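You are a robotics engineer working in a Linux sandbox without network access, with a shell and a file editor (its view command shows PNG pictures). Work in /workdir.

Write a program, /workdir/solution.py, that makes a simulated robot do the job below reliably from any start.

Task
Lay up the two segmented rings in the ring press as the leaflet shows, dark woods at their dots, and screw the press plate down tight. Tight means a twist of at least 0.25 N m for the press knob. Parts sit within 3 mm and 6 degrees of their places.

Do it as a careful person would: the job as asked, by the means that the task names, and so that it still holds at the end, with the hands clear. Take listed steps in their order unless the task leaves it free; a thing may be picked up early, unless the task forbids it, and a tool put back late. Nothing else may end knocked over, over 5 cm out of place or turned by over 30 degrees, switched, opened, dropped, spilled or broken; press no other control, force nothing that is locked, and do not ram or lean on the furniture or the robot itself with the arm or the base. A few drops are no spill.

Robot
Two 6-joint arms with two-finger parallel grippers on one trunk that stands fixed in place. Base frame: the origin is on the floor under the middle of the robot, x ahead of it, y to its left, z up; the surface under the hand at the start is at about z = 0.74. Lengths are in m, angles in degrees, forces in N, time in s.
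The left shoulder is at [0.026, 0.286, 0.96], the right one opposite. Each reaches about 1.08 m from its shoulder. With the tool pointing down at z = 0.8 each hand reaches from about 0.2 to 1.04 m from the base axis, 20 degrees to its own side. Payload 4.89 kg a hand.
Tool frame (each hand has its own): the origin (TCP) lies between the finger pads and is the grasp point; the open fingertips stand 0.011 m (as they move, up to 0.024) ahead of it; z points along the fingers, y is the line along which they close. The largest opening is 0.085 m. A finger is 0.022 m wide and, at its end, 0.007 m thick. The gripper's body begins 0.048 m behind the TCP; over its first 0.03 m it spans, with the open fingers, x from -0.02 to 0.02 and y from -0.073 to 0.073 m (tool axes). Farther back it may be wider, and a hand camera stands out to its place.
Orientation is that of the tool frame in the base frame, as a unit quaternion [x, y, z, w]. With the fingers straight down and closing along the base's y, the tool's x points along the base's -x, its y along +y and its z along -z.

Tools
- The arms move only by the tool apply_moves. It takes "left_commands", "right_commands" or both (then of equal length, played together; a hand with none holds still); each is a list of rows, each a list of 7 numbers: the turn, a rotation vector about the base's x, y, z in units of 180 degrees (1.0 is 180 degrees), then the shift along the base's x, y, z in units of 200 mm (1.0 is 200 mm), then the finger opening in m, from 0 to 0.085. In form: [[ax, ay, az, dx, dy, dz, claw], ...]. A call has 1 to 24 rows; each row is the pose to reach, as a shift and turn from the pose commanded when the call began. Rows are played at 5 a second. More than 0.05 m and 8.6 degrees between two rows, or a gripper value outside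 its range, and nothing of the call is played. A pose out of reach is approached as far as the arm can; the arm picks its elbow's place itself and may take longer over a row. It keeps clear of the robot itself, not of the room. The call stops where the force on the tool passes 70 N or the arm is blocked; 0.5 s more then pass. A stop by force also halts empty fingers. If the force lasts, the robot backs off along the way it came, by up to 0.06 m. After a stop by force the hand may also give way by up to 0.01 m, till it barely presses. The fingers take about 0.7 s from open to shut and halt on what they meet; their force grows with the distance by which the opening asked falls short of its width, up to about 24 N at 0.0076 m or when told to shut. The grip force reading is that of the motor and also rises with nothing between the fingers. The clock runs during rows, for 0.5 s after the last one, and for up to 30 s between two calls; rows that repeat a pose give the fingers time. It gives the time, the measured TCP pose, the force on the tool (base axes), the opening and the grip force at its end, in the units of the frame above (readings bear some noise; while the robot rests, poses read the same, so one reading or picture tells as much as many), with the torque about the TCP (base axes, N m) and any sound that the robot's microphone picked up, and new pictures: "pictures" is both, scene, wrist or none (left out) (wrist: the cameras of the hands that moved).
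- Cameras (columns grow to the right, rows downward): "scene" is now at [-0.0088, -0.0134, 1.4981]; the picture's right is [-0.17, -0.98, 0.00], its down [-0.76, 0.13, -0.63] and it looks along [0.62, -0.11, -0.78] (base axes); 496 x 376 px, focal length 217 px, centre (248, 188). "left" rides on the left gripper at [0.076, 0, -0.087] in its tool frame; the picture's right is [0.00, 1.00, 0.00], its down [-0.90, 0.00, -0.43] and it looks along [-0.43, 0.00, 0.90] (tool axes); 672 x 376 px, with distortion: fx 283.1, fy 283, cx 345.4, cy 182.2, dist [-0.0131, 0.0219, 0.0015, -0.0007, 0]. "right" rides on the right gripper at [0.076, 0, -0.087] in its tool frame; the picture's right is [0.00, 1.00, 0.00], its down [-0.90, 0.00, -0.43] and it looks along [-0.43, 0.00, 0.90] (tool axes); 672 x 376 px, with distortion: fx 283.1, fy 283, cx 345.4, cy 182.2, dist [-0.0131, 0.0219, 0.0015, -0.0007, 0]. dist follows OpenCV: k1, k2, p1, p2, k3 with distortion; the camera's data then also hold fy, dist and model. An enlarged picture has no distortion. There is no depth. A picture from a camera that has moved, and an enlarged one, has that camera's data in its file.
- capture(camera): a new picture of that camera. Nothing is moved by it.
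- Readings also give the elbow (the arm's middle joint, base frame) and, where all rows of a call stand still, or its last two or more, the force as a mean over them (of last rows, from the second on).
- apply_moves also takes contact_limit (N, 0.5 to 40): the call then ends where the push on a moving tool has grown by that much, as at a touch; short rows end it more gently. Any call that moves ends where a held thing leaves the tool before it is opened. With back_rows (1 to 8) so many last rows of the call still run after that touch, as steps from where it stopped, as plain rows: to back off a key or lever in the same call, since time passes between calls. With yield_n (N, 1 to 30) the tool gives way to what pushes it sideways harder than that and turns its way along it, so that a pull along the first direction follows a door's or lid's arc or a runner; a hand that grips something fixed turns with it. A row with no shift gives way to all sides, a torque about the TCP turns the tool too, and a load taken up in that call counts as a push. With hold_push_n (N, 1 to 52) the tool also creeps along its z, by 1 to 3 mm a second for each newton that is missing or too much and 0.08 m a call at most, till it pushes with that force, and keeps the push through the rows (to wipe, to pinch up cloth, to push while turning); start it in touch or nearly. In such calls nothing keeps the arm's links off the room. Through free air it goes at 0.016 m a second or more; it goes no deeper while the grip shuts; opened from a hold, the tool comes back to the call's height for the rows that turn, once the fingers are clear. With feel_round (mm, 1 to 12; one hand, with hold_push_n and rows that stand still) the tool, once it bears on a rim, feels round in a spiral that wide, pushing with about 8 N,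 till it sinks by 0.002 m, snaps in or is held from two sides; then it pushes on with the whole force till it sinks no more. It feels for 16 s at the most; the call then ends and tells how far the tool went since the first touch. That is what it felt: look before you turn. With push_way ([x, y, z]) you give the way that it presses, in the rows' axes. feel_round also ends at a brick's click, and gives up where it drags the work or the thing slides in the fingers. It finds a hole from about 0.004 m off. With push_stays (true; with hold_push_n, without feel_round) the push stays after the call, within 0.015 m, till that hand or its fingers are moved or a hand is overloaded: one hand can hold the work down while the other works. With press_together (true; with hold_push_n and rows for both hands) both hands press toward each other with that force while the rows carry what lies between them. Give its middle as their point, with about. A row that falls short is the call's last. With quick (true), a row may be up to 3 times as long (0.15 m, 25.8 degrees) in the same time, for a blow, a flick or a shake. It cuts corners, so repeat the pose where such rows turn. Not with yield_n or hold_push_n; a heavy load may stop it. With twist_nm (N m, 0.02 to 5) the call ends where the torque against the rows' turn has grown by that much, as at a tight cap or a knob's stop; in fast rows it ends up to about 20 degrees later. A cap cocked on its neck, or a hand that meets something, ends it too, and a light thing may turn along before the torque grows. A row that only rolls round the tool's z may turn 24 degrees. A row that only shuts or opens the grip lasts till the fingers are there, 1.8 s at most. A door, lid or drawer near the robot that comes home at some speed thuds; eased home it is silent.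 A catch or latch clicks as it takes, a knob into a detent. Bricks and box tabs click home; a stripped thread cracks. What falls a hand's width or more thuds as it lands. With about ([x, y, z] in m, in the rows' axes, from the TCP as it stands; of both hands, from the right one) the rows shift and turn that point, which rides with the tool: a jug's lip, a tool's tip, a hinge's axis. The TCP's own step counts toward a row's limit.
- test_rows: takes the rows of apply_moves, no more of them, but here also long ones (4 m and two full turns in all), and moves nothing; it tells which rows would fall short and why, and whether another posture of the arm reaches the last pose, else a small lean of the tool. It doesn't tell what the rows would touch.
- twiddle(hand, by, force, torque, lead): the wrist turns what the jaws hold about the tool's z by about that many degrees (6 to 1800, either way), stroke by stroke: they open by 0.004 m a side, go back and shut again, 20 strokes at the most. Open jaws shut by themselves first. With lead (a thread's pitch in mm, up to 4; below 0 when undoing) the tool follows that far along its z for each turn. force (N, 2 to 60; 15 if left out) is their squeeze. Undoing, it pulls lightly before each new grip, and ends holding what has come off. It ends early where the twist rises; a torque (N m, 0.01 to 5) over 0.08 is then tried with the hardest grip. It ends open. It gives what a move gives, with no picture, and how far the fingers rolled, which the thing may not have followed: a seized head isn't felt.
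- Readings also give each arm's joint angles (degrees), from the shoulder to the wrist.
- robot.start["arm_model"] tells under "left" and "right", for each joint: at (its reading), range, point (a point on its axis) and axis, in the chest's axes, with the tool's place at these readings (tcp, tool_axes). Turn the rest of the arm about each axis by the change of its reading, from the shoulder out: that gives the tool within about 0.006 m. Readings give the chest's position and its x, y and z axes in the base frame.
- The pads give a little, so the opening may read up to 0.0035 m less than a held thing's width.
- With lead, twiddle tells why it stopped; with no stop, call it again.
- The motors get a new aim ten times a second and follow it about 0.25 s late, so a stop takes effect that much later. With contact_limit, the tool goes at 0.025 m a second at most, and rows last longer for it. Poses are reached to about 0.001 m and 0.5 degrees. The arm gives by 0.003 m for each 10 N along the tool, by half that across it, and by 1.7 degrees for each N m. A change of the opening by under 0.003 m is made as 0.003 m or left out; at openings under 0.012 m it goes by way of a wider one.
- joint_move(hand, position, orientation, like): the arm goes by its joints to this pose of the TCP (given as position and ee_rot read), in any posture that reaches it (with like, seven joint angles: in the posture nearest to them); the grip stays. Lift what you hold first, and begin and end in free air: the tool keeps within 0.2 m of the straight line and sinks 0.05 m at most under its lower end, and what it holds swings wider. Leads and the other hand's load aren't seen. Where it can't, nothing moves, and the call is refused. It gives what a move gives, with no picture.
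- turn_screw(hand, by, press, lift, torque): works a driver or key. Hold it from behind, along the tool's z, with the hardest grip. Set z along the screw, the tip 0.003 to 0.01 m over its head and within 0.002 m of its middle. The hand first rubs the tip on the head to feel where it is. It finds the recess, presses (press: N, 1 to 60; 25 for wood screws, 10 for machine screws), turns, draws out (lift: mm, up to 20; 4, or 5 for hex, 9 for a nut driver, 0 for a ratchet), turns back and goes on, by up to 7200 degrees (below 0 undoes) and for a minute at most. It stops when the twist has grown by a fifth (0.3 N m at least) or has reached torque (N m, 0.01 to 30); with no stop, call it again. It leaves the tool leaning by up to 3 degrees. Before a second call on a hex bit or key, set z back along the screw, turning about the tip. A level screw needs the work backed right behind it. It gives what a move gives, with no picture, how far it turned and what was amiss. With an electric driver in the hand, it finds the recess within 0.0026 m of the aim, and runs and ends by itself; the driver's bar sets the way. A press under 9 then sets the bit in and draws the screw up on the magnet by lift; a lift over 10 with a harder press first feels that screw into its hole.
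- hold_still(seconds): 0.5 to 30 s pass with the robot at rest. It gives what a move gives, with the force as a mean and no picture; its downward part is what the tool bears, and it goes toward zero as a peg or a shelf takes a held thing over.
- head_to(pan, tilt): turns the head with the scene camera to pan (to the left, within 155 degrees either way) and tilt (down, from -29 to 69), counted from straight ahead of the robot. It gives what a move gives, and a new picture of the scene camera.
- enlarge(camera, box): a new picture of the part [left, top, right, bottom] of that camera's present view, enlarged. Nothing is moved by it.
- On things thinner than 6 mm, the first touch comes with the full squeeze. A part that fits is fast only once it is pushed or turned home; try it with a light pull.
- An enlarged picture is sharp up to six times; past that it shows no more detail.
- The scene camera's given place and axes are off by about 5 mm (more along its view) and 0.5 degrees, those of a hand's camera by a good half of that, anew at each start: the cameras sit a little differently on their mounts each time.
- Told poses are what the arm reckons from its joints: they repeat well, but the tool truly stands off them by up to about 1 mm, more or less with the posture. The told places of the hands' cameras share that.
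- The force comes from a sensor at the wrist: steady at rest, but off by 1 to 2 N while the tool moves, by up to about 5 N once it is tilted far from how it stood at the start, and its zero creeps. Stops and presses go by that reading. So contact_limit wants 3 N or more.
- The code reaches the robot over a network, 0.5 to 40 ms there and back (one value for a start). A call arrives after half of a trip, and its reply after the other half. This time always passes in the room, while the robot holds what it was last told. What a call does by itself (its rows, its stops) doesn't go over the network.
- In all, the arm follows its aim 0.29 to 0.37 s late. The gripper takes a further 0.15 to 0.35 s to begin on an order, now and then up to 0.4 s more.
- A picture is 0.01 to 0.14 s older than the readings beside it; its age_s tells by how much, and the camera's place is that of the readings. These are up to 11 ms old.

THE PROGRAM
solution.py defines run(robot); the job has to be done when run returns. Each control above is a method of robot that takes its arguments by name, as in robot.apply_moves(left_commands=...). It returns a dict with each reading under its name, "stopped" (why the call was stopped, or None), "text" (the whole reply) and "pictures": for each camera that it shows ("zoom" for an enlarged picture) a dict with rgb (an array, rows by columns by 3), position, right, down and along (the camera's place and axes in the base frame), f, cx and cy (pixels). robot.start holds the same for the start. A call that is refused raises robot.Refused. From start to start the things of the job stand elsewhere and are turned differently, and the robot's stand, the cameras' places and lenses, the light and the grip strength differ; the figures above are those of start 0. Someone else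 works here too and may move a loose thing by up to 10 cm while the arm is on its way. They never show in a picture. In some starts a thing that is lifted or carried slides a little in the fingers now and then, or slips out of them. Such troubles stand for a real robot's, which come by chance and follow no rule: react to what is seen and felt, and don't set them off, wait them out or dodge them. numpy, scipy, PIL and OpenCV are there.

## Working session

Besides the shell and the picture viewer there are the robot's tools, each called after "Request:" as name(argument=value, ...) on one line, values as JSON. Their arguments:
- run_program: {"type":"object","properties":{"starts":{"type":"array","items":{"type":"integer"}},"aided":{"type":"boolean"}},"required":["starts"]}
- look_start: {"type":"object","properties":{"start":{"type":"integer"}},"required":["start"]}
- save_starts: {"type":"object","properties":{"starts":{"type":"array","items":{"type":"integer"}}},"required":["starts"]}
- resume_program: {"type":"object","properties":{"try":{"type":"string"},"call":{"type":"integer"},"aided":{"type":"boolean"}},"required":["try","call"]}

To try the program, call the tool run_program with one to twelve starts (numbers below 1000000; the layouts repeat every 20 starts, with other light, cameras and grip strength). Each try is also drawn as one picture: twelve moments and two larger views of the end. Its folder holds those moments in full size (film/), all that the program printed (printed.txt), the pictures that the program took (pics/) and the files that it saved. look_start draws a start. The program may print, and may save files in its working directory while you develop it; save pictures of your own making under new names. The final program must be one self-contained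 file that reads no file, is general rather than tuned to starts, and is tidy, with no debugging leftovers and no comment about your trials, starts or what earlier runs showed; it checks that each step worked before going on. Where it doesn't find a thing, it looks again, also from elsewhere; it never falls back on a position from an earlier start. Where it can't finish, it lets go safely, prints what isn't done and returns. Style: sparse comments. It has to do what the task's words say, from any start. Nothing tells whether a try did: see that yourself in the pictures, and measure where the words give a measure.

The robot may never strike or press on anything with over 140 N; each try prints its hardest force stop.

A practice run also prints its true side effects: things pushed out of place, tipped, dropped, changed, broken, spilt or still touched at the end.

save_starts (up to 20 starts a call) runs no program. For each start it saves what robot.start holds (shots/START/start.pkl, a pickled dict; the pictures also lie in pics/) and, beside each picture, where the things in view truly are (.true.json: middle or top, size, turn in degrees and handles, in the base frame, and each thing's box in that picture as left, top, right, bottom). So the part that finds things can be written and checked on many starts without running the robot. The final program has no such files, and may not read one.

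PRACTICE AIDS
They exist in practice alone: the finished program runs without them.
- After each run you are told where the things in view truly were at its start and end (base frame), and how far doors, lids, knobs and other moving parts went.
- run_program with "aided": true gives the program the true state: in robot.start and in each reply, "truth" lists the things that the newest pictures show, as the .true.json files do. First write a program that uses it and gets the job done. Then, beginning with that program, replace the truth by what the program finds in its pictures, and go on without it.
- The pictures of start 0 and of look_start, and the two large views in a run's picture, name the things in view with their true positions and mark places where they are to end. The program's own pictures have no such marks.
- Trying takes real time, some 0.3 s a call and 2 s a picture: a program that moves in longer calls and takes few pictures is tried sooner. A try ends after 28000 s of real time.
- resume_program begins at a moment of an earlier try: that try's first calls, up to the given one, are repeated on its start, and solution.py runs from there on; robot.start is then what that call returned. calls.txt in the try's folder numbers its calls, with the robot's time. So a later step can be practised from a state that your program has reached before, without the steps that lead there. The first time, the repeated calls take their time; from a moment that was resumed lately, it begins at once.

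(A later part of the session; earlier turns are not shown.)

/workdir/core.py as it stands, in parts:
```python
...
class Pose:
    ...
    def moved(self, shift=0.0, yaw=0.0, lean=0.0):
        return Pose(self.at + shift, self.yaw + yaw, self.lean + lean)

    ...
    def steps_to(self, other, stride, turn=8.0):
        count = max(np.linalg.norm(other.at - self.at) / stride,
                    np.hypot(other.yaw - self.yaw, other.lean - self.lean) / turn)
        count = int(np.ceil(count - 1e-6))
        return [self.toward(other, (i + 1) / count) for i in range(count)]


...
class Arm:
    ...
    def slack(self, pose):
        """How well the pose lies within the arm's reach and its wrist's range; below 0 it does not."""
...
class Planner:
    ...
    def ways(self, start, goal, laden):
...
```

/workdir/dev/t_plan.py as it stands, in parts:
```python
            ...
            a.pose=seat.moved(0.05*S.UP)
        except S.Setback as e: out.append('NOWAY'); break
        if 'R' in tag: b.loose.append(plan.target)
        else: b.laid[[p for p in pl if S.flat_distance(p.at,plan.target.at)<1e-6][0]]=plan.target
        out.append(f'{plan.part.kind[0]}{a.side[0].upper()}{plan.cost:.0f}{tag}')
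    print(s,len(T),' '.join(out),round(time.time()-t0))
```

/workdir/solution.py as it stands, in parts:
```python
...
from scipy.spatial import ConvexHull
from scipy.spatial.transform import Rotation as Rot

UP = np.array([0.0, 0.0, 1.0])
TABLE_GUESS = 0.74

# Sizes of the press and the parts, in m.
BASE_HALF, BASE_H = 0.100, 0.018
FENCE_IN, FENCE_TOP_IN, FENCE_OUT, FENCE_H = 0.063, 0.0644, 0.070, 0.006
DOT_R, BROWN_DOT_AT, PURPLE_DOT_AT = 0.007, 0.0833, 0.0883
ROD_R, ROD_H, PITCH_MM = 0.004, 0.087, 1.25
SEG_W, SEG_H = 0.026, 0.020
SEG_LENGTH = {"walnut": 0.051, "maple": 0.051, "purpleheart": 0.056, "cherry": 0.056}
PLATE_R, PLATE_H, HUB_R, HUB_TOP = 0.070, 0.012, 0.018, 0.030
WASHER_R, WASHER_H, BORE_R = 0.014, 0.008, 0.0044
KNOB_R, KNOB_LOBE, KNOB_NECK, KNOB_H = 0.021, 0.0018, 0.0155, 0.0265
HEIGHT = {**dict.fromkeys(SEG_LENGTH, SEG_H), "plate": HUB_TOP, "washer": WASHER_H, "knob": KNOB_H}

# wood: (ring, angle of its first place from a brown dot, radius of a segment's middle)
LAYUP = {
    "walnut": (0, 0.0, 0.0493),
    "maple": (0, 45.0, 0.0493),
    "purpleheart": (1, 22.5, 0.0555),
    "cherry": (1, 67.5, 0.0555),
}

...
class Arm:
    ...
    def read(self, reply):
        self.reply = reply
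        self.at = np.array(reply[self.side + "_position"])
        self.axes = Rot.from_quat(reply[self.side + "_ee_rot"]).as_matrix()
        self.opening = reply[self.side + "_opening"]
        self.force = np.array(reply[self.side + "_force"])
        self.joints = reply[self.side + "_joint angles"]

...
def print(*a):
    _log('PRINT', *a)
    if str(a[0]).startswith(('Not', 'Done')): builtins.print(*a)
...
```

View /workdir/pics/m.png

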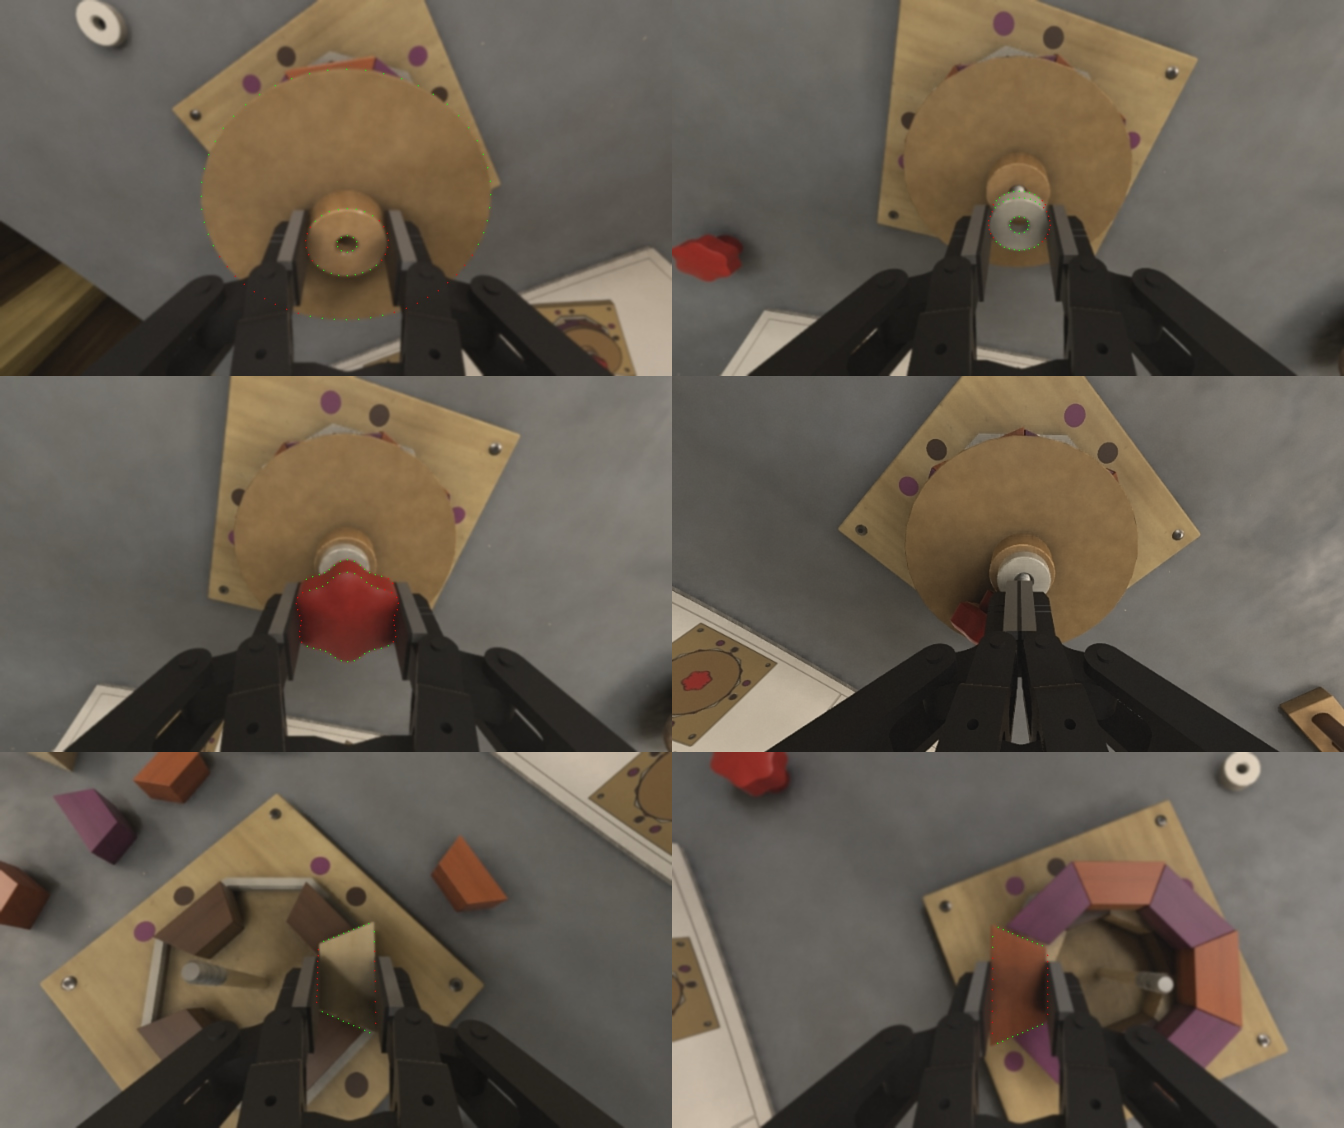

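```bash
cd /workdir; cat > dev/x_knob.py <<'EOF'
import numpy as np
def run(robot):
    side='right'
    def show(tag,r):
        extra = [l for l in r['text'].splitlines() if not l.startswith(('t:', 'left_', 'right_', 'chest', 'head pan', 'left joints', 'right joints'))]
        print(tag,round(r['t'],1),np.round(r[side+'_position'],4),'F',np.round(r[side+'_force'],1),'T',np.round(r[side+'_torque'],2),'o',r[side+'_opening'],'j',r[side+'_joint angles'][6],' / '.join(extra)[:260])
    def mv(tag,rows,**k):
        r=robot.apply_moves(**{side+'_commands':[[0,0,a/180,0,0,z/200,g] for a,z,g in rows]},**k); show(tag,r); return r
    show('start',robot.start)
    for i in range(9):
        r=mv('down',[(0,-1.5 if i else -6,0)]*3)
        if r[side+'_force'][2]>6: break
    mv('up',[(0,2,0)]*3)
    mv('up',[(0,2,0)]*3)
    mv('push',[(0,0,0)]*6,hold_push_n=6)
    mv('roll',[(-20*i,0,0) for i in range(1,8)],hold_push_n=6)
    mv('up',[(0,2,0)]*3)
    mv('up',[(0,2,0)]*3)
    robot.capture(camera=side)
EOF
cp dev/x_knob.py solution.py
```

```text
(no output)
```

Request:
resume_program(try="010_start0", call=314)

```text
start 0: the program ran to its end; ended at 475 s after 14 calls; force stops 0; side effects: sg knob is still touched; picture: runs/011_start0/film.png
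truly, at the start (base frame, m): walnut segment middle [0.517, -0.292, 0.75], turned 1.0 degrees; walnut segment middle [0.732, -0.389, 0.75], turned 177.0 degrees; walnut segment middle [0.601, 0.159, 0.75], turned 179.0 degrees; walnut segment middle [0.602, -0.342, 0.75], turned 169.0 degrees; maple segment middle [0.484, 0.013, 0.75], turned -23.0 degrees; maple segment middle [0.672, 0.165, 0.75], turned -159.0 degrees; maple segment middle [0.431, -0.251, 0.75], turned 115.0 degrees; maple segment middle [0.424, 0.07, 0.75], turned -8.0 degrees; purpleheart segment middle [0.661, 0.073, 0.75], turned 173.0 degrees; purpleheart segment middle [0.678, -0.276, 0.75], turned -1.0 degrees; purpleheart segment middle [0.614, -0.272, 0.75], turned -129.0 degrees; purpleheart segment middle [0.781, -0.395, 0.75], turned 179.0 degrees; cherry segment middle [0.584, 0.074, 0.75], turned -173.0 degrees; cherry segment middle [0.819, -0.149, 0.75], turned -15.0 degrees; cherry segment middle [0.73, 0.069, 0.75], turned 103.0 degrees; cherry segment middle [0.738, 0.175, 0.75], turned -10.0 degrees
truly, at the end (base frame, m): walnut segment middle [0.67, -0.155, 0.768], turned -90.0 degrees; walnut segment middle [0.62, -0.105, 0.768], turned 180.0 degrees; walnut segment middle [0.67, -0.056, 0.768], turned 90.0 degrees; walnut segment middle [0.72, -0.105, 0.768], turned 0.0 degrees; maple segment middle [0.635, -0.14, 0.768], turned -135.0 degrees; maple segment middle [0.636, -0.07, 0.768], turned 135.0 degrees; maple segment middle [0.705, -0.14, 0.768], turned -45.0 degrees; maple segment middle [0.705, -0.07, 0.768], turned 45.0 degrees; purpleheart segment middle [0.62, -0.126, 0.788], turned -158.0 degrees; purpleheart segment middle [0.649, -0.054, 0.788],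 turned 112.0 degrees; purpleheart segment middle [0.722, -0.084, 0.788], turned 23.0 degrees; purpleheart segment middle [0.691, -0.156, 0.788], turned -67.0 degrees; cherry segment middle [0.649, -0.156, 0.788], turned -112.0 degrees; cherry segment middle [0.691, -0.054, 0.788], turned 68.0 degrees; cherry segment middle [0.721, -0.126, 0.788], turned -22.0 degrees; cherry segment middle [0.619, -0.083, 0.788], turned 157.0 degrees
start 457.5 [ 0.6706 -0.1057  0.8847] F [ 0.1 -0.7 -0.7] T [0.11 0.02 0.01] o 0.0416 j -0.4 
down 458.7 [ 0.6708 -0.1057  0.8785] F [ 0.3 -1.  -0.5] T [0.15 0.04 0.  ] o 0.0416 j -0.4 
down 459.9 [ 0.6707 -0.1056  0.8773] F [-0.1 -0.9 -0.4] T [ 0.14 -0.01  0.02] o 0.0416 j -0.4 
down 461.2 [ 0.6709 -0.1054  0.8753] F [ 0.2 -0.3 -0.8] T [ 0.15 -0.01  0.  ] o 0.0416 j -0.4 
down 462.4 [ 0.6713 -0.1052  0.8739] F [ 0.4  1.  -1.8] T [ 0.12 -0.08 -0.01] o 0.0416 j -0.4 
down 463.6 [ 0.6713 -0.1052  0.8739] F [-0.9 -0.4  2.5] T [ 0.09 -0.08  0.  ] o 0.0416 j -0.4 
down 464.9 [ 0.6713 -0.1052  0.8739] F [-1.6 -0.7  4.4] T [ 0.08 -0.09  0.  ] o 0.0416 j -0.4 
down 466.1 [ 0.6713 -0.1052  0.8739] F [-2.5 -1.   8.8] T [ 0.04 -0.04  0.02] o 0.0416 j -0.4 
up 467.3 [ 0.6713 -0.1052  0.8739] F [-1.3 -0.5  4.7] T [ 0.07 -0.06  0.03] o 0.0416 j -0.4 
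up 468.6 [ 0.6713 -0.1052  0.8739] F [-0.2 -0.7  0.2] T [ 0.11 -0.07  0.03] o 0.0416 j -0.4 
push 470.4 [ 0.6713 -0.1052  0.8739] F [-1.4 -1.3  3.9] T [ 0.13 -0.04  0.03] o 0.0416 j -0.4 
roll 472.4 [ 0.6699 -0.1059  0.8731] F [-4.9 -3.4  3.9] T [0.11 0.   0.05] o 0.0416 j 139.5 
up 473.6 [ 0.6699 -0.1059  0.8731] F [-3.3 -3.  -0.1] T [0.12 0.01 0.04] o 0.0416 j 139.6 
up 474.9 [ 0.6699 -0.1059  0.8731] F [-2.6 -2.5 -4.7] T [ 0.14 -0.04 -0.01] o 0.0416 j 139.6
```

```bash
cd /workdir; python - <<'EOF'
s=open('dev/x_knob.py').read()
s=s[:s.index("    show('start'")]+'''    show('start',robot.start)
    mv('rel',[(0,-2,0)]*3)
    for by in (120,360,1080,1080,1080):
        r=robot.twiddle(hand=side,by=by,lead=1.25,torque=0.45); show('tw%d'%by,r)
        robot.capture(camera=side)
        if r['stopped']: print(r['text']); print([k for k in r]); break
    mv('up',[(0,30,0.06)]*2)
    robot.capture(camera=side)
'''
open('solution.py','w').write(s)
EOF
```

```text
(no output)
```

Request:
resume_program(try="011_start0", call=327)

```text
start 0: the program ran to its end; ended at 659 s after 11 calls; force stops 0; side effects: none; picture: runs/012_start0/film.png
truly, at the start (base frame, m): walnut segment middle [0.517, -0.292, 0.75], turned 1.0 degrees; walnut segment middle [0.732, -0.389, 0.75], turned 177.0 degrees; walnut segment middle [0.601, 0.159, 0.75], turned 179.0 degrees; walnut segment middle [0.602, -0.342, 0.75], turned 169.0 degrees; maple segment middle [0.484, 0.013, 0.75], turned -23.0 degrees; maple segment middle [0.672, 0.165, 0.75], turned -159.0 degrees; maple segment middle [0.431, -0.251, 0.75], turned 115.0 degrees; maple segment middle [0.424, 0.07, 0.75], turned -8.0 degrees; purpleheart segment middle [0.661, 0.073, 0.75],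 turned 173.0 degrees; purpleheart segment middle [0.678, -0.276, 0.75], turned -1.0 degrees; purpleheart segment middle [0.614, -0.272, 0.75], turned -129.0 degrees; purpleheart segment middle [0.781, -0.395, 0.75], turned 179.0 degrees; cherry segment middle [0.584, 0.074, 0.75], turned -173.0 degrees; cherry segment middle [0.819, -0.149, 0.75], turned -15.0 degrees; cherry segment middle [0.73, 0.069, 0.75], turned 103.0 degrees; cherry segment middle [0.738, 0.175, 0.75], turned -10.0 degrees
truly, at the end (base frame, m): walnut segment middle [0.62, -0.105, 0.768], turned 180.0 degrees; walnut segment middle [0.67, -0.056, 0.768], turned 90.0 degrees; maple segment middle [0.636, -0.07, 0.768], turned 135.0 degrees; purpleheart segment middle [0.62, -0.126, 0.788], turned -158.0 degrees; purpleheart segment middle [0.649, -0.054, 0.788], turned 112.0 degrees; cherry segment middle [0.692, -0.054, 0.788], turned 68.0 degrees; cherry segment middle [0.619, -0.083, 0.788], turned 157.0 degrees; press plate middle [0.67, -0.105, 0.813], turned -119.0 degrees; nylon washer middle [0.67, -0.106, 0.832], turned 6.0 degrees; press knob middle [0.67, -0.105, 0.849], turned 11.0 degrees; ring press leaflet middle [1.024, -0.105, 0.873], turned -90.0 degrees; walnut spacer middle [0.585, 0.425, 0.786], turned -90.0 degrees; walnut spacer middle [0.585, 0.375, 0.786], turned -90.0 degrees; walnut spacer middle [0.585, 0.325, 0.786], turned -90.0 degrees; balance weight middle [0.55, 0.5, 0.75], turned 180.0 degrees; walnut spacer middle [0.585, 0.275, 0.786], turned -90.0 degrees
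start 474.9 [ 0.6699 -0.1062  0.873 ] F [-2.6 -2.5 -4.7] T [ 0.14 -0.04 -0.01] o 0.0416 j 139.6 
rel 476.1 [ 0.6699 -0.1062  0.873 ] F [-3.1 -3.3  0.2] T [0.21 0.14 0.02] o 0.0416 j 139.6 
tw120 498.3 [ 0.6701 -0.1052  0.8735] F [ 0.  -0.3 -0.5] T [ 0.05 -0.01  0.01] o 0.0613 j 139.5 fingers rolled: 120.0 / strokes: 2
tw360 528.7 [ 0.6702 -0.1053  0.8732] F [-0.9 -0.6 -0.6] T [ 0.09 -0.14  0.  ] o 0.0616 j 139.4 fingers rolled: 360.0 / strokes: 3
tw1080 594.8 [ 0.6705 -0.1055  0.8717] F [-0.5 -0.2 -0.9] T [ 0.03 -0.07  0.01] o 0.0616 j 148.1 fingers rolled: 910.0 / strokes: 6
tw1080 658.0 [ 0.6701 -0.1053  0.8709] F [ 0.1 -0.4 -0.1] T [0.07 0.01 0.  ] o 0.0616 j 46.7 fingers rolled: 665.0 / strokes: 6 / stopped: the twist at the wrist rose to the torque asked for
t: 658.0
left_position: [0.4196, 0.4501, 1.1001]
left_ee_rot: [0.003, 1.0, 0.0, -0.001]
left_force: [-0.3, -0.8, -0.2]
left_mean force: [-0.22, -0.53, -0.04]
left_torque: [0.13, 0.0, 0.0]
left_opening: 0.0432
left_gripper_force: 0.0
left_joint angles: [-26.5, -21.5, 0.0, 113.4, 91.8, 90.1, -26.8]
left_elbow: [-0.0759, 0.344, 1.355]
right_position: [0.6701, -0.1053, 0.8709]
right_ee_rot: [0.266, 0.964, 0.006, 0.001]
right_force: [0.1, -0.4, -0.1]
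right_mean force: [-0.03, -0.27, -0.27]
right_torque: [0.07, 0.01, 0.0]
right_opening: 0.0616
right_gripper_force: 0.1
right_joint angles: [15.8, 33.6, 0.0, 87.4, 121.3, 89.4, 46.7]
right_elbow: [0.284, -0.3487, 1.314]
chest position: [0.0001, 0.0001, 0.96]
chest axes: [[1.0, 0.0, 0.0], [0.0, 1.0, 0.0], [0.0, 0.0, 1.0]]
head pan, tilt: [-9.9, 50.9]
fingers rolled: 665.0
strokes: 6
stopped: the twist at the wrist rose to the torque asked for
['stopped', 'text', 't', 'left_position', 'left_ee_rot', 'left_force', 'left_mean force', 'left_torque', 'left_opening', 'left_gripper_force', 'left_joint angles', 'left_elbow', 'right_position', 'right_ee_rot', 'right_force', 'right_mean force', 'right_torque', 'right_opening', 'right_gripper_force', 'right_joint angles', 'right_elbow', 'chest position', 'chest axes', 'head pan, tilt', 'fingers rolled', 'strokes', 'pictures']
up 659.0 [ 0.6699 -0.1055  0.9013] F [-0.2 -0.8 -1.5] T [ 0.13 -0.03  0.  ] o 0.0616 j 46.7
```

```bash
cd /workdir; tail -4 runs/012_start0/calls.txt; python - <<'EOF'
s=open('dev/x_knob.py').read()
s=s[:s.index("    show('start'")]+'''    show('start',robot.start)
    def knob():
        p=robot.capture(camera=side)
    knob()
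    mv('shut',[(0,0,0)]*2)
    for i in range(14):
        r=mv('roll',[(-2.5,0,0)]*3)
        if abs(r[side+'_torque'][2])>0.8: break
    mv('open',[(0,0,0.06)]*2)
    knob()
'''
open('solution.py','w').write(s)
EOF
```

```text
335 658.0 s twiddle
336 658.0 s capture
337 659.0 s apply_moves
338 659.0 s capture
```

Request:
resume_program(try="012_start0", call=336)

```text
start 0: the program ran to its end; ended at 679 s after 18 calls; force stops 0; side effects: none; picture: runs/013_start0/film.png
truly, at the start (base frame, m): walnut segment middle [0.517, -0.292, 0.75], turned 1.0 degrees; walnut segment middle [0.732, -0.389, 0.75], turned 177.0 degrees; walnut segment middle [0.601, 0.159, 0.75], turned 179.0 degrees; walnut segment middle [0.602, -0.342, 0.75], turned 169.0 degrees; maple segment middle [0.484, 0.013, 0.75], turned -23.0 degrees; maple segment middle [0.672, 0.165, 0.75], turned -159.0 degrees; maple segment middle [0.431, -0.251, 0.75], turned 115.0 degrees; maple segment middle [0.424, 0.07, 0.75], turned -8.0 degrees; purpleheart segment middle [0.661, 0.073, 0.75], turned 173.0 degrees; purpleheart segment middle [0.678, -0.276, 0.75], turned -1.0 degrees; purpleheart segment middle [0.614, -0.272, 0.75], turned -129.0 degrees; purpleheart segment middle [0.781, -0.395, 0.75], turned 179.0 degrees; cherry segment middle [0.584, 0.074, 0.75], turned -173.0 degrees; cherry segment middle [0.819, -0.149, 0.75], turned -15.0 degrees; cherry segment middle [0.73, 0.069, 0.75], turned 103.0 degrees; cherry segment middle [0.738, 0.175, 0.75], turned -10.0 degrees
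truly, at the end (base frame, m): walnut segment middle [0.62, -0.105, 0.768], turned -180.0 degrees; walnut segment middle [0.67, -0.056, 0.768], turned 90.0 degrees; maple segment middle [0.636, -0.07, 0.768], turned 135.0 degrees; purpleheart segment middle [0.62, -0.126, 0.788], turned -158.0 degrees; purpleheart segment middle [0.649, -0.054, 0.788], turned 113.0 degrees; cherry segment middle [0.691, -0.053, 0.788], turned 68.0 degrees; cherry segment middle [0.619, -0.083, 0.788], turned 157.0 degrees; press plate middle [0.67, -0.105, 0.813], turned -119.0 degrees; nylon washer middle [0.67, -0.105, 0.832], turned 7.0 degrees; press knob middle [0.67, -0.105, 0.849], turned -5.0 degrees; ring press leaflet middle [1.024, -0.105, 0.873], turned -90.0 degrees; walnut spacer middle [0.585, 0.425, 0.786], turned -90.0 degrees; walnut spacer middle [0.585, 0.375, 0.786], turned -90.0 degrees; walnut spacer middle [0.585, 0.325, 0.786], turned -90.0 degrees; balance weight middle [0.55, 0.5, 0.75], turned 180.0 degrees; walnut spacer middle [0.585, 0.275, 0.786], turned -90.0 degrees
start 658.0 [ 0.6701 -0.1054  0.8711] F [ 0.1 -0.4 -0.1] T [0.07 0.01 0.  ] o 0.0616 j 46.7 taken
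shut 660.2 [ 0.6702 -0.1054  0.8712] F [-1.6 -2.2  1.6] T [ 0.41 -0.04 -0.11] o 0.0416 j 46.8 
roll 661.5 [ 0.6701 -0.1054  0.8711] F [ 0.5  1.1 -0.3] T [-0.21 -0.03  0.42] o 0.0416 j 48.6 
roll 662.7 [ 0.6702 -0.1053  0.8711] F [-1.1 -1.3  1.5] T [0.02 0.15 0.36] o 0.0416 j 51.2 
roll 664.0 [ 0.6701 -0.1053  0.8711] F [ 1.7  0.3 -0.7] T [-0.24  0.18  0.35] o 0.0416 j 53.8 
roll 665.2 [ 0.6701 -0.1053  0.871 ] F [-1.9 -1.  -0.2] T [ 0.27 -0.27  0.37] o 0.0416 j 56.0 
roll 666.4 [ 0.6701 -0.1053  0.871 ] F [ 0.3  0.2 -0.9] T [ 0.07 -0.22  0.51] o 0.0416 j 58.3 
roll 667.6 [ 0.6701 -0.1052  0.8709] F [-1.  -0.9 -0.7] T [ 0.33 -0.34  0.47] o 0.0416 j 61.2 
roll 668.9 [ 0.6701 -0.1052  0.8709] F [1.4 0.4 0.4] T [-0.15  0.    0.54] o 0.0416 j 63.4 
roll 670.1 [ 0.67   -0.1051  0.8709] F [0.7 1.4 0.2] T [-0.13 -0.13  0.61] o 0.0416 j 65.8 
roll 671.3 [ 0.6699 -0.105   0.8708] F [ 1.1  0.1 -0.3] T [ 0.11 -0.26  0.61] o 0.0416 j 68.5 
roll 672.6 [ 0.6699 -0.1049  0.8708] F [ 1.   0.4 -0.9] T [-0.16  0.25  0.49] o 0.0421 j 70.8 
roll 673.8 [ 0.6699 -0.1047  0.8707] F [ 2.2 -0.2 -0.3] T [0.05 0.1  0.56] o 0.0421 j 73.4 
roll 675.0 [ 0.67   -0.1048  0.8707] F [ 1.6  2.4 -0.4] T [ 0.25 -0.22  0.4 ] o 0.0421 j 76.3 
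roll 676.3 [ 0.67   -0.1047  0.8706] F [-0.5 -0.1 -1.2] T [ 0.2  -0.32  0.37] o 0.0421 j 78.8 
roll 677.5 [ 0.6702 -0.105   0.8706] F [-2.  -0.8  1.4] T [0.04 0.08 0.34] o 0.0416 j 81.4 
open 679.1 [ 0.6702 -0.1051  0.8706] F [-0.3 -0.4 -0.7] T [ 0.07 -0.06  0.  ] o 0.0605 j 81.9
```

```bash
cd /workdir; python - <<'EOF'
s=open('dev/x_knob.py').read().replace("side='right'","side='left'")
s=s[:s.index("    def mv(")]+'''    from scipy.spatial.transform import Rotation as Rot
    last=[robot.start]
    def mv(tag,rows,quiet=False,**k):
        r=robot.apply_moves(**{side+'_commands':[[0,0,0,x/200,y/200,z/200,0] for x,y,z in rows]},**k); last[0]=r
        if not quiet:
            A=Rot.from_quat(r[side+'_ee_rot']).as_matrix(); m=np.array(r[side+'_position'])+A@[0.0005,-0.0001,0.0388]
            extra = [l for l in r['text'].splitlines() if not l.startswith(('t:', 'left_', 'right_', 'chest', 'head pan', 'left joints', 'right joints'))]
            print(tag,round(r['t'],1),np.round((m-[0.6704,-0.105,0.845])*1000,1),'F',np.round(r[side+'_force'],1),' / '.join(extra)[:200].replace('the force on the tool changed by as much as was asked; the commanded pose now lies on the row\\'s line, as far along as the tool got',''))
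        return r
    def to(tag,x,y,z,n=2):
        for i in range(n):
            r=last[0]; A=Rot.from_quat(r[side+'_ee_rot']).as_matrix(); m=(np.array(r[side+'_position'])+A@[0.0005,-0.0001,0.0388]-[0.6704,-0.105,0.845])*1000
            mv(tag,[np.array([x,y,z])-m]*2)
    to('centre',0,0,2,3)
    mv('down',[(0,0,-3*i) for i in range(1,5)],contact_limit=6)
    mv('down',[(0,0,-10*i) for i in range(1,4)],contact_limit=6)
    mv('up',[(0,0,10*i) for i in range(1,5)],True)
    for x,y in ((0.6,0),(0,-0.9),(-1.5,1)):
        mv('up',[(0,0,8)],True)
        to('off',x,y,2)
        r=mv('down',[(0,0,-3*i) for i in range(1,5)],contact_limit=6)
        if r['stopped']: mv('feel',[(0,0,0)]*3,hold_push_n=6,feel_round=3)
        z=last[0][side+'_position'][2]; mv('up',[(0,0,(0.886-z)*1000)],True)
'''
open('solution.py','w').write(s)
EOF
```

```text
(no output)
```

Request:
resume_program(try="010_start0", call=285)

```text
start 0: the program ran to its end; ended at 459 s after 23 calls; force stops 0; side effects: sg plate is still touched; picture: runs/014_start0/film.png
truly, at the start (base frame, m): walnut segment middle [0.517, -0.292, 0.75], turned 1.0 degrees; walnut segment middle [0.732, -0.389, 0.75], turned 177.0 degrees; walnut segment middle [0.601, 0.159, 0.75], turned 179.0 degrees; walnut segment middle [0.602, -0.342, 0.75], turned 169.0 degrees; maple segment middle [0.484, 0.013, 0.75], turned -23.0 degrees; maple segment middle [0.672, 0.165, 0.75], turned -159.0 degrees; maple segment middle [0.431, -0.251, 0.75], turned 115.0 degrees; maple segment middle [0.424, 0.07, 0.75], turned -8.0 degrees; purpleheart segment middle [0.661, 0.073, 0.75], turned 173.0 degrees; purpleheart segment middle [0.678, -0.276, 0.75], turned -1.0 degrees; purpleheart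 segment middle [0.614, -0.272, 0.75], turned -129.0 degrees; purpleheart segment middle [0.781, -0.395, 0.75], turned 179.0 degrees; cherry segment middle [0.584, 0.074, 0.75], turned -173.0 degrees; cherry segment middle [0.819, -0.149, 0.75], turned -15.0 degrees; cherry segment middle [0.73, 0.069, 0.75], turned 103.0 degrees; cherry segment middle [0.738, 0.175, 0.75], turned -10.0 degrees
truly, at the end (base frame, m): walnut segment middle [0.67, -0.155, 0.768], turned -90.0 degrees; walnut segment middle [0.62, -0.105, 0.768], turned 180.0 degrees; walnut segment middle [0.67, -0.056, 0.768], turned 90.0 degrees; walnut segment middle [0.72, -0.105, 0.768], turned 0.0 degrees; maple segment middle [0.635, -0.14, 0.768], turned -135.0 degrees; maple segment middle [0.636, -0.07, 0.768], turned 135.0 degrees; maple segment middle [0.705, -0.14, 0.768], turned -45.0 degrees; maple segment middle [0.705, -0.07, 0.768], turned 45.0 degrees; purpleheart segment middle [0.62, -0.126, 0.788], turned -158.0 degrees; purpleheart segment middle [0.649, -0.054, 0.788], turned 112.0 degrees; purpleheart segment middle [0.722, -0.084, 0.788], turned 23.0 degrees; purpleheart segment middle [0.691, -0.156, 0.788], turned -67.0 degrees; cherry segment middle [0.649, -0.156, 0.788], turned -112.0 degrees; cherry segment middle [0.691, -0.054, 0.788], turned 68.0 degrees; cherry segment middle [0.721, -0.126, 0.788], turned -22.0 degrees; cherry segment middle [0.619, -0.083, 0.788], turned 157.0 degrees
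centre 420.9 [0.5 0.4 1.8] F [ 0.  -0.5 -0.8] 
centre 421.9 [ 0.5 -0.4  2.2] F [-0.4 -0.6 -1.2] 
centre 422.9 [-0.6 -0.1  2. ] F [-0.2 -0.4 -0.9] 
down 424.4 [ -0.3  -0.4 -10. ] F [-2.8 -0.3 -0.5] 
down 426.2 [ -0.4   0.  -40.5] F [-0.5 -0.7 -1.2] 
off 429.5 [0.9 0.7 2.3] F [-0.8 -0.7 -1.3] 
off 430.5 [ 0.8 -0.3  1.6] F [-0.4 -0.5 -0.9] 
down 431.9 [ 0.3 -0.5 -2.4] F [-1.  -0.5 -1.4] stopped in row 4 (left hand): 
feel 441.8 [ -1.4  -0.2 -47.2] F [-1.1 -0.7 -1. ] the left tool went since the first touch: [-0.0017, 0.0006, 0.0002] / stopped in row 3 (left hand): it sank and bears again, or is held from two sides; the commanded pose is now the measured one
off 444.7 [ 0.2 -0.6  1.4] F [-0.4 -0.4 -1.6] 
off 445.7 [-0.  -1.7  2. ] F [-0.5 -0.3 -0.7] 
down 447.1 [-0.4 -1.3 -9.5] F [-1.   0.7 -0.9] 
off 449.8 [-1.3  0.8  1.8] F [-0.4 -0.6 -1.1] 
off 450.9 [-1.3  0.8  1.9] F [-0.5 -0.5 -1.2] 
down 452.3 [-0.9  1.  -1.8] F [-0.2 -0.9 -1.5] stopped in row 4 (left hand): 
feel 458.6 [ -0.5   0.1 -47.7] F [-0.2 -0.8  0.7] the left tool went since the first touch: [0.001, -0.0009, -0.0457] / stopped in row 3 (left hand): it sank and bears again, or is held from two sides; the commanded pose is now the measured one
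```

```bash
cd /workdir; sed -i "s/    print(s,len(T),' '.join(out)/    import t_chart,cv2; b.bare=b.on_table; cv2.imwrite(f'pics\/pl_{s}.png',t_chart.draw(b,5)[150:900,300:1100])\n    print(s,len(T),' '.join(out)/" dev/t_plan.py; python dev/t_plan.py 3 11 17; python - <<'EOF'
import cv2,numpy as np
cv2.imwrite('/workdir/pics/m.png',cv2.resize(np.hstack([cv2.imread(f'/workdir/pics/pl_{s}.png') for s in (3,11,17)]),None,fx=.7,fy=.7,interpolation=cv2.INTER_AREA))
EOF
```

```text
3 16 wR3 wR3 wR3 wL5 mL3 mL3 mL4^ mR4 pR2 pR2^ pL3 pL3 cL2 cL3^ cR3 NOWAY 4
11 16 wR3 wR2 wL3^| wR5^| mR3 mR4 mL4 STUCK 3
17 16 wR3 wR2^| wR3 wL3 mL3 mL3^| mR4 STUCK 2
```

View /workdir/pics/m.png

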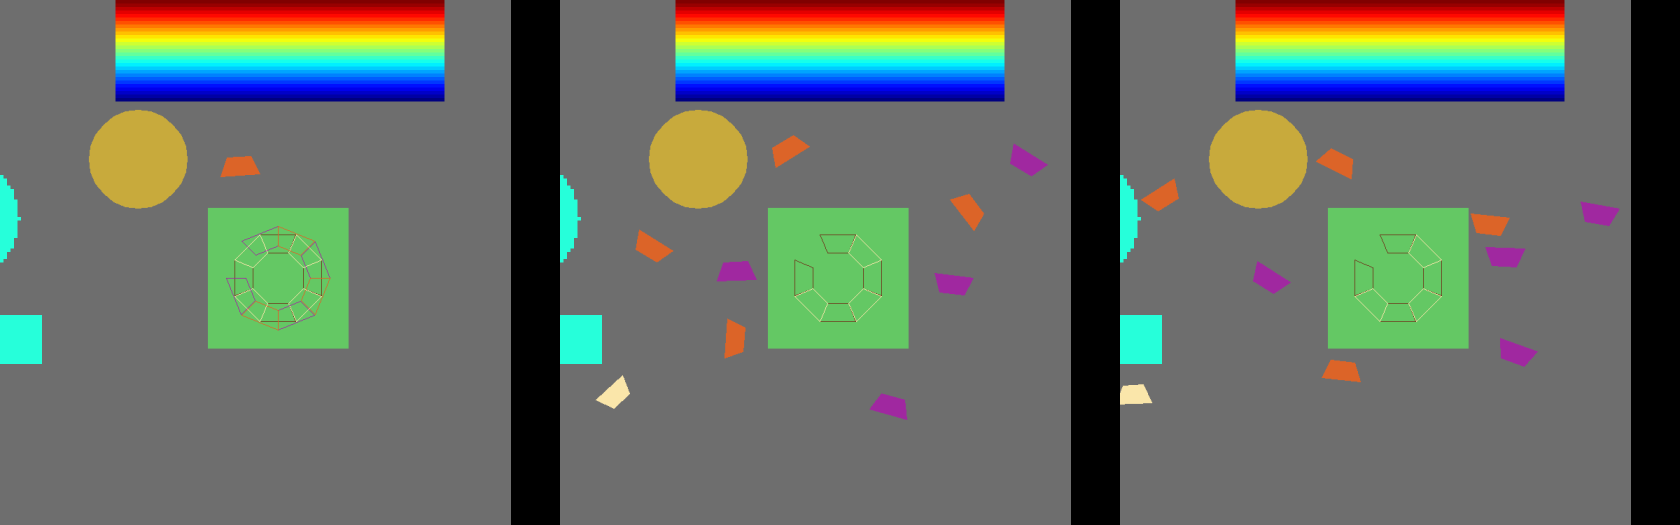

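```bash
cd /workdir; cat > /tmp/d.py <<'EOF'
import sys; sys.argv=['x','3']
src=open('/workdir/dev/t_plan.py').read().replace("except S.Setback as e: out.append('NOWAY'); break","""except S.Setback as e:
            goal=g.moved(S.LOOK_RISE*S.UP); print(a.side,a.pose,goal,a.slack(a.pose),a.slack(goal))
            import collections; why=collections.Counter()
            for c,w in P.ways(a.pose,goal,False):
                path=[p for x,y in zip([a.pose]+w,w) for p in x.steps_to(y,0.015)]
                sl=[a.slack(p) for p in path]; i=int(np.argmin(sl))
                if sl[i]<0: why['slack',round(path[i].at[2],2),round(path[i].lean,-1)]+=1
                else: why['room']+=1
            print(why); break""")
exec(src)
EOF
python /tmp/d.py
```

```text
right Pose(at=array([ 0.733, -0.103,  0.862]), yaw=np.float64(157.49999999999997), lean=np.float64(38.0)) Pose(at=array([ 0.927, -0.013,  0.806]), yaw=np.float64(-86.0), lean=38.0) 0.09140336601245412 0.0026315653382110726
Counter({('slack', np.float64(0.81), np.float64(0.0)): 11, ('slack', np.float64(0.84), np.float64(0.0)): 11, ('slack', np.float64(0.89), np.float64(40.0)): 11, ('slack', np.float64(0.89), np.float64(0.0)): 11, ('slack', np.float64(0.94), np.float64(40.0)): 11, ('slack', np.float64(0.94), np.float64(0.0)): 11, ('slack', np.float64(1.07), np.float64(40.0)): 11, ('slack', np.float64(1.07), np.float64(0.0)): 11, ('slack', np.float64(0.81), np.float64(40.0)): 9, ('slack', np.float64(0.84), np.float64(40.0)): 9, ('slack', np.float64(0.83), np.float64(40.0)): 2, ('slack', np.float64(0.85), np.float64(40.0)): 2})
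3 16 wR3 wR3 wR3 wL5 mL3 mL3 mL4^ mR4 pR2 pR2^ pL3 pL3 cL2 cL3^ cR3 4
```

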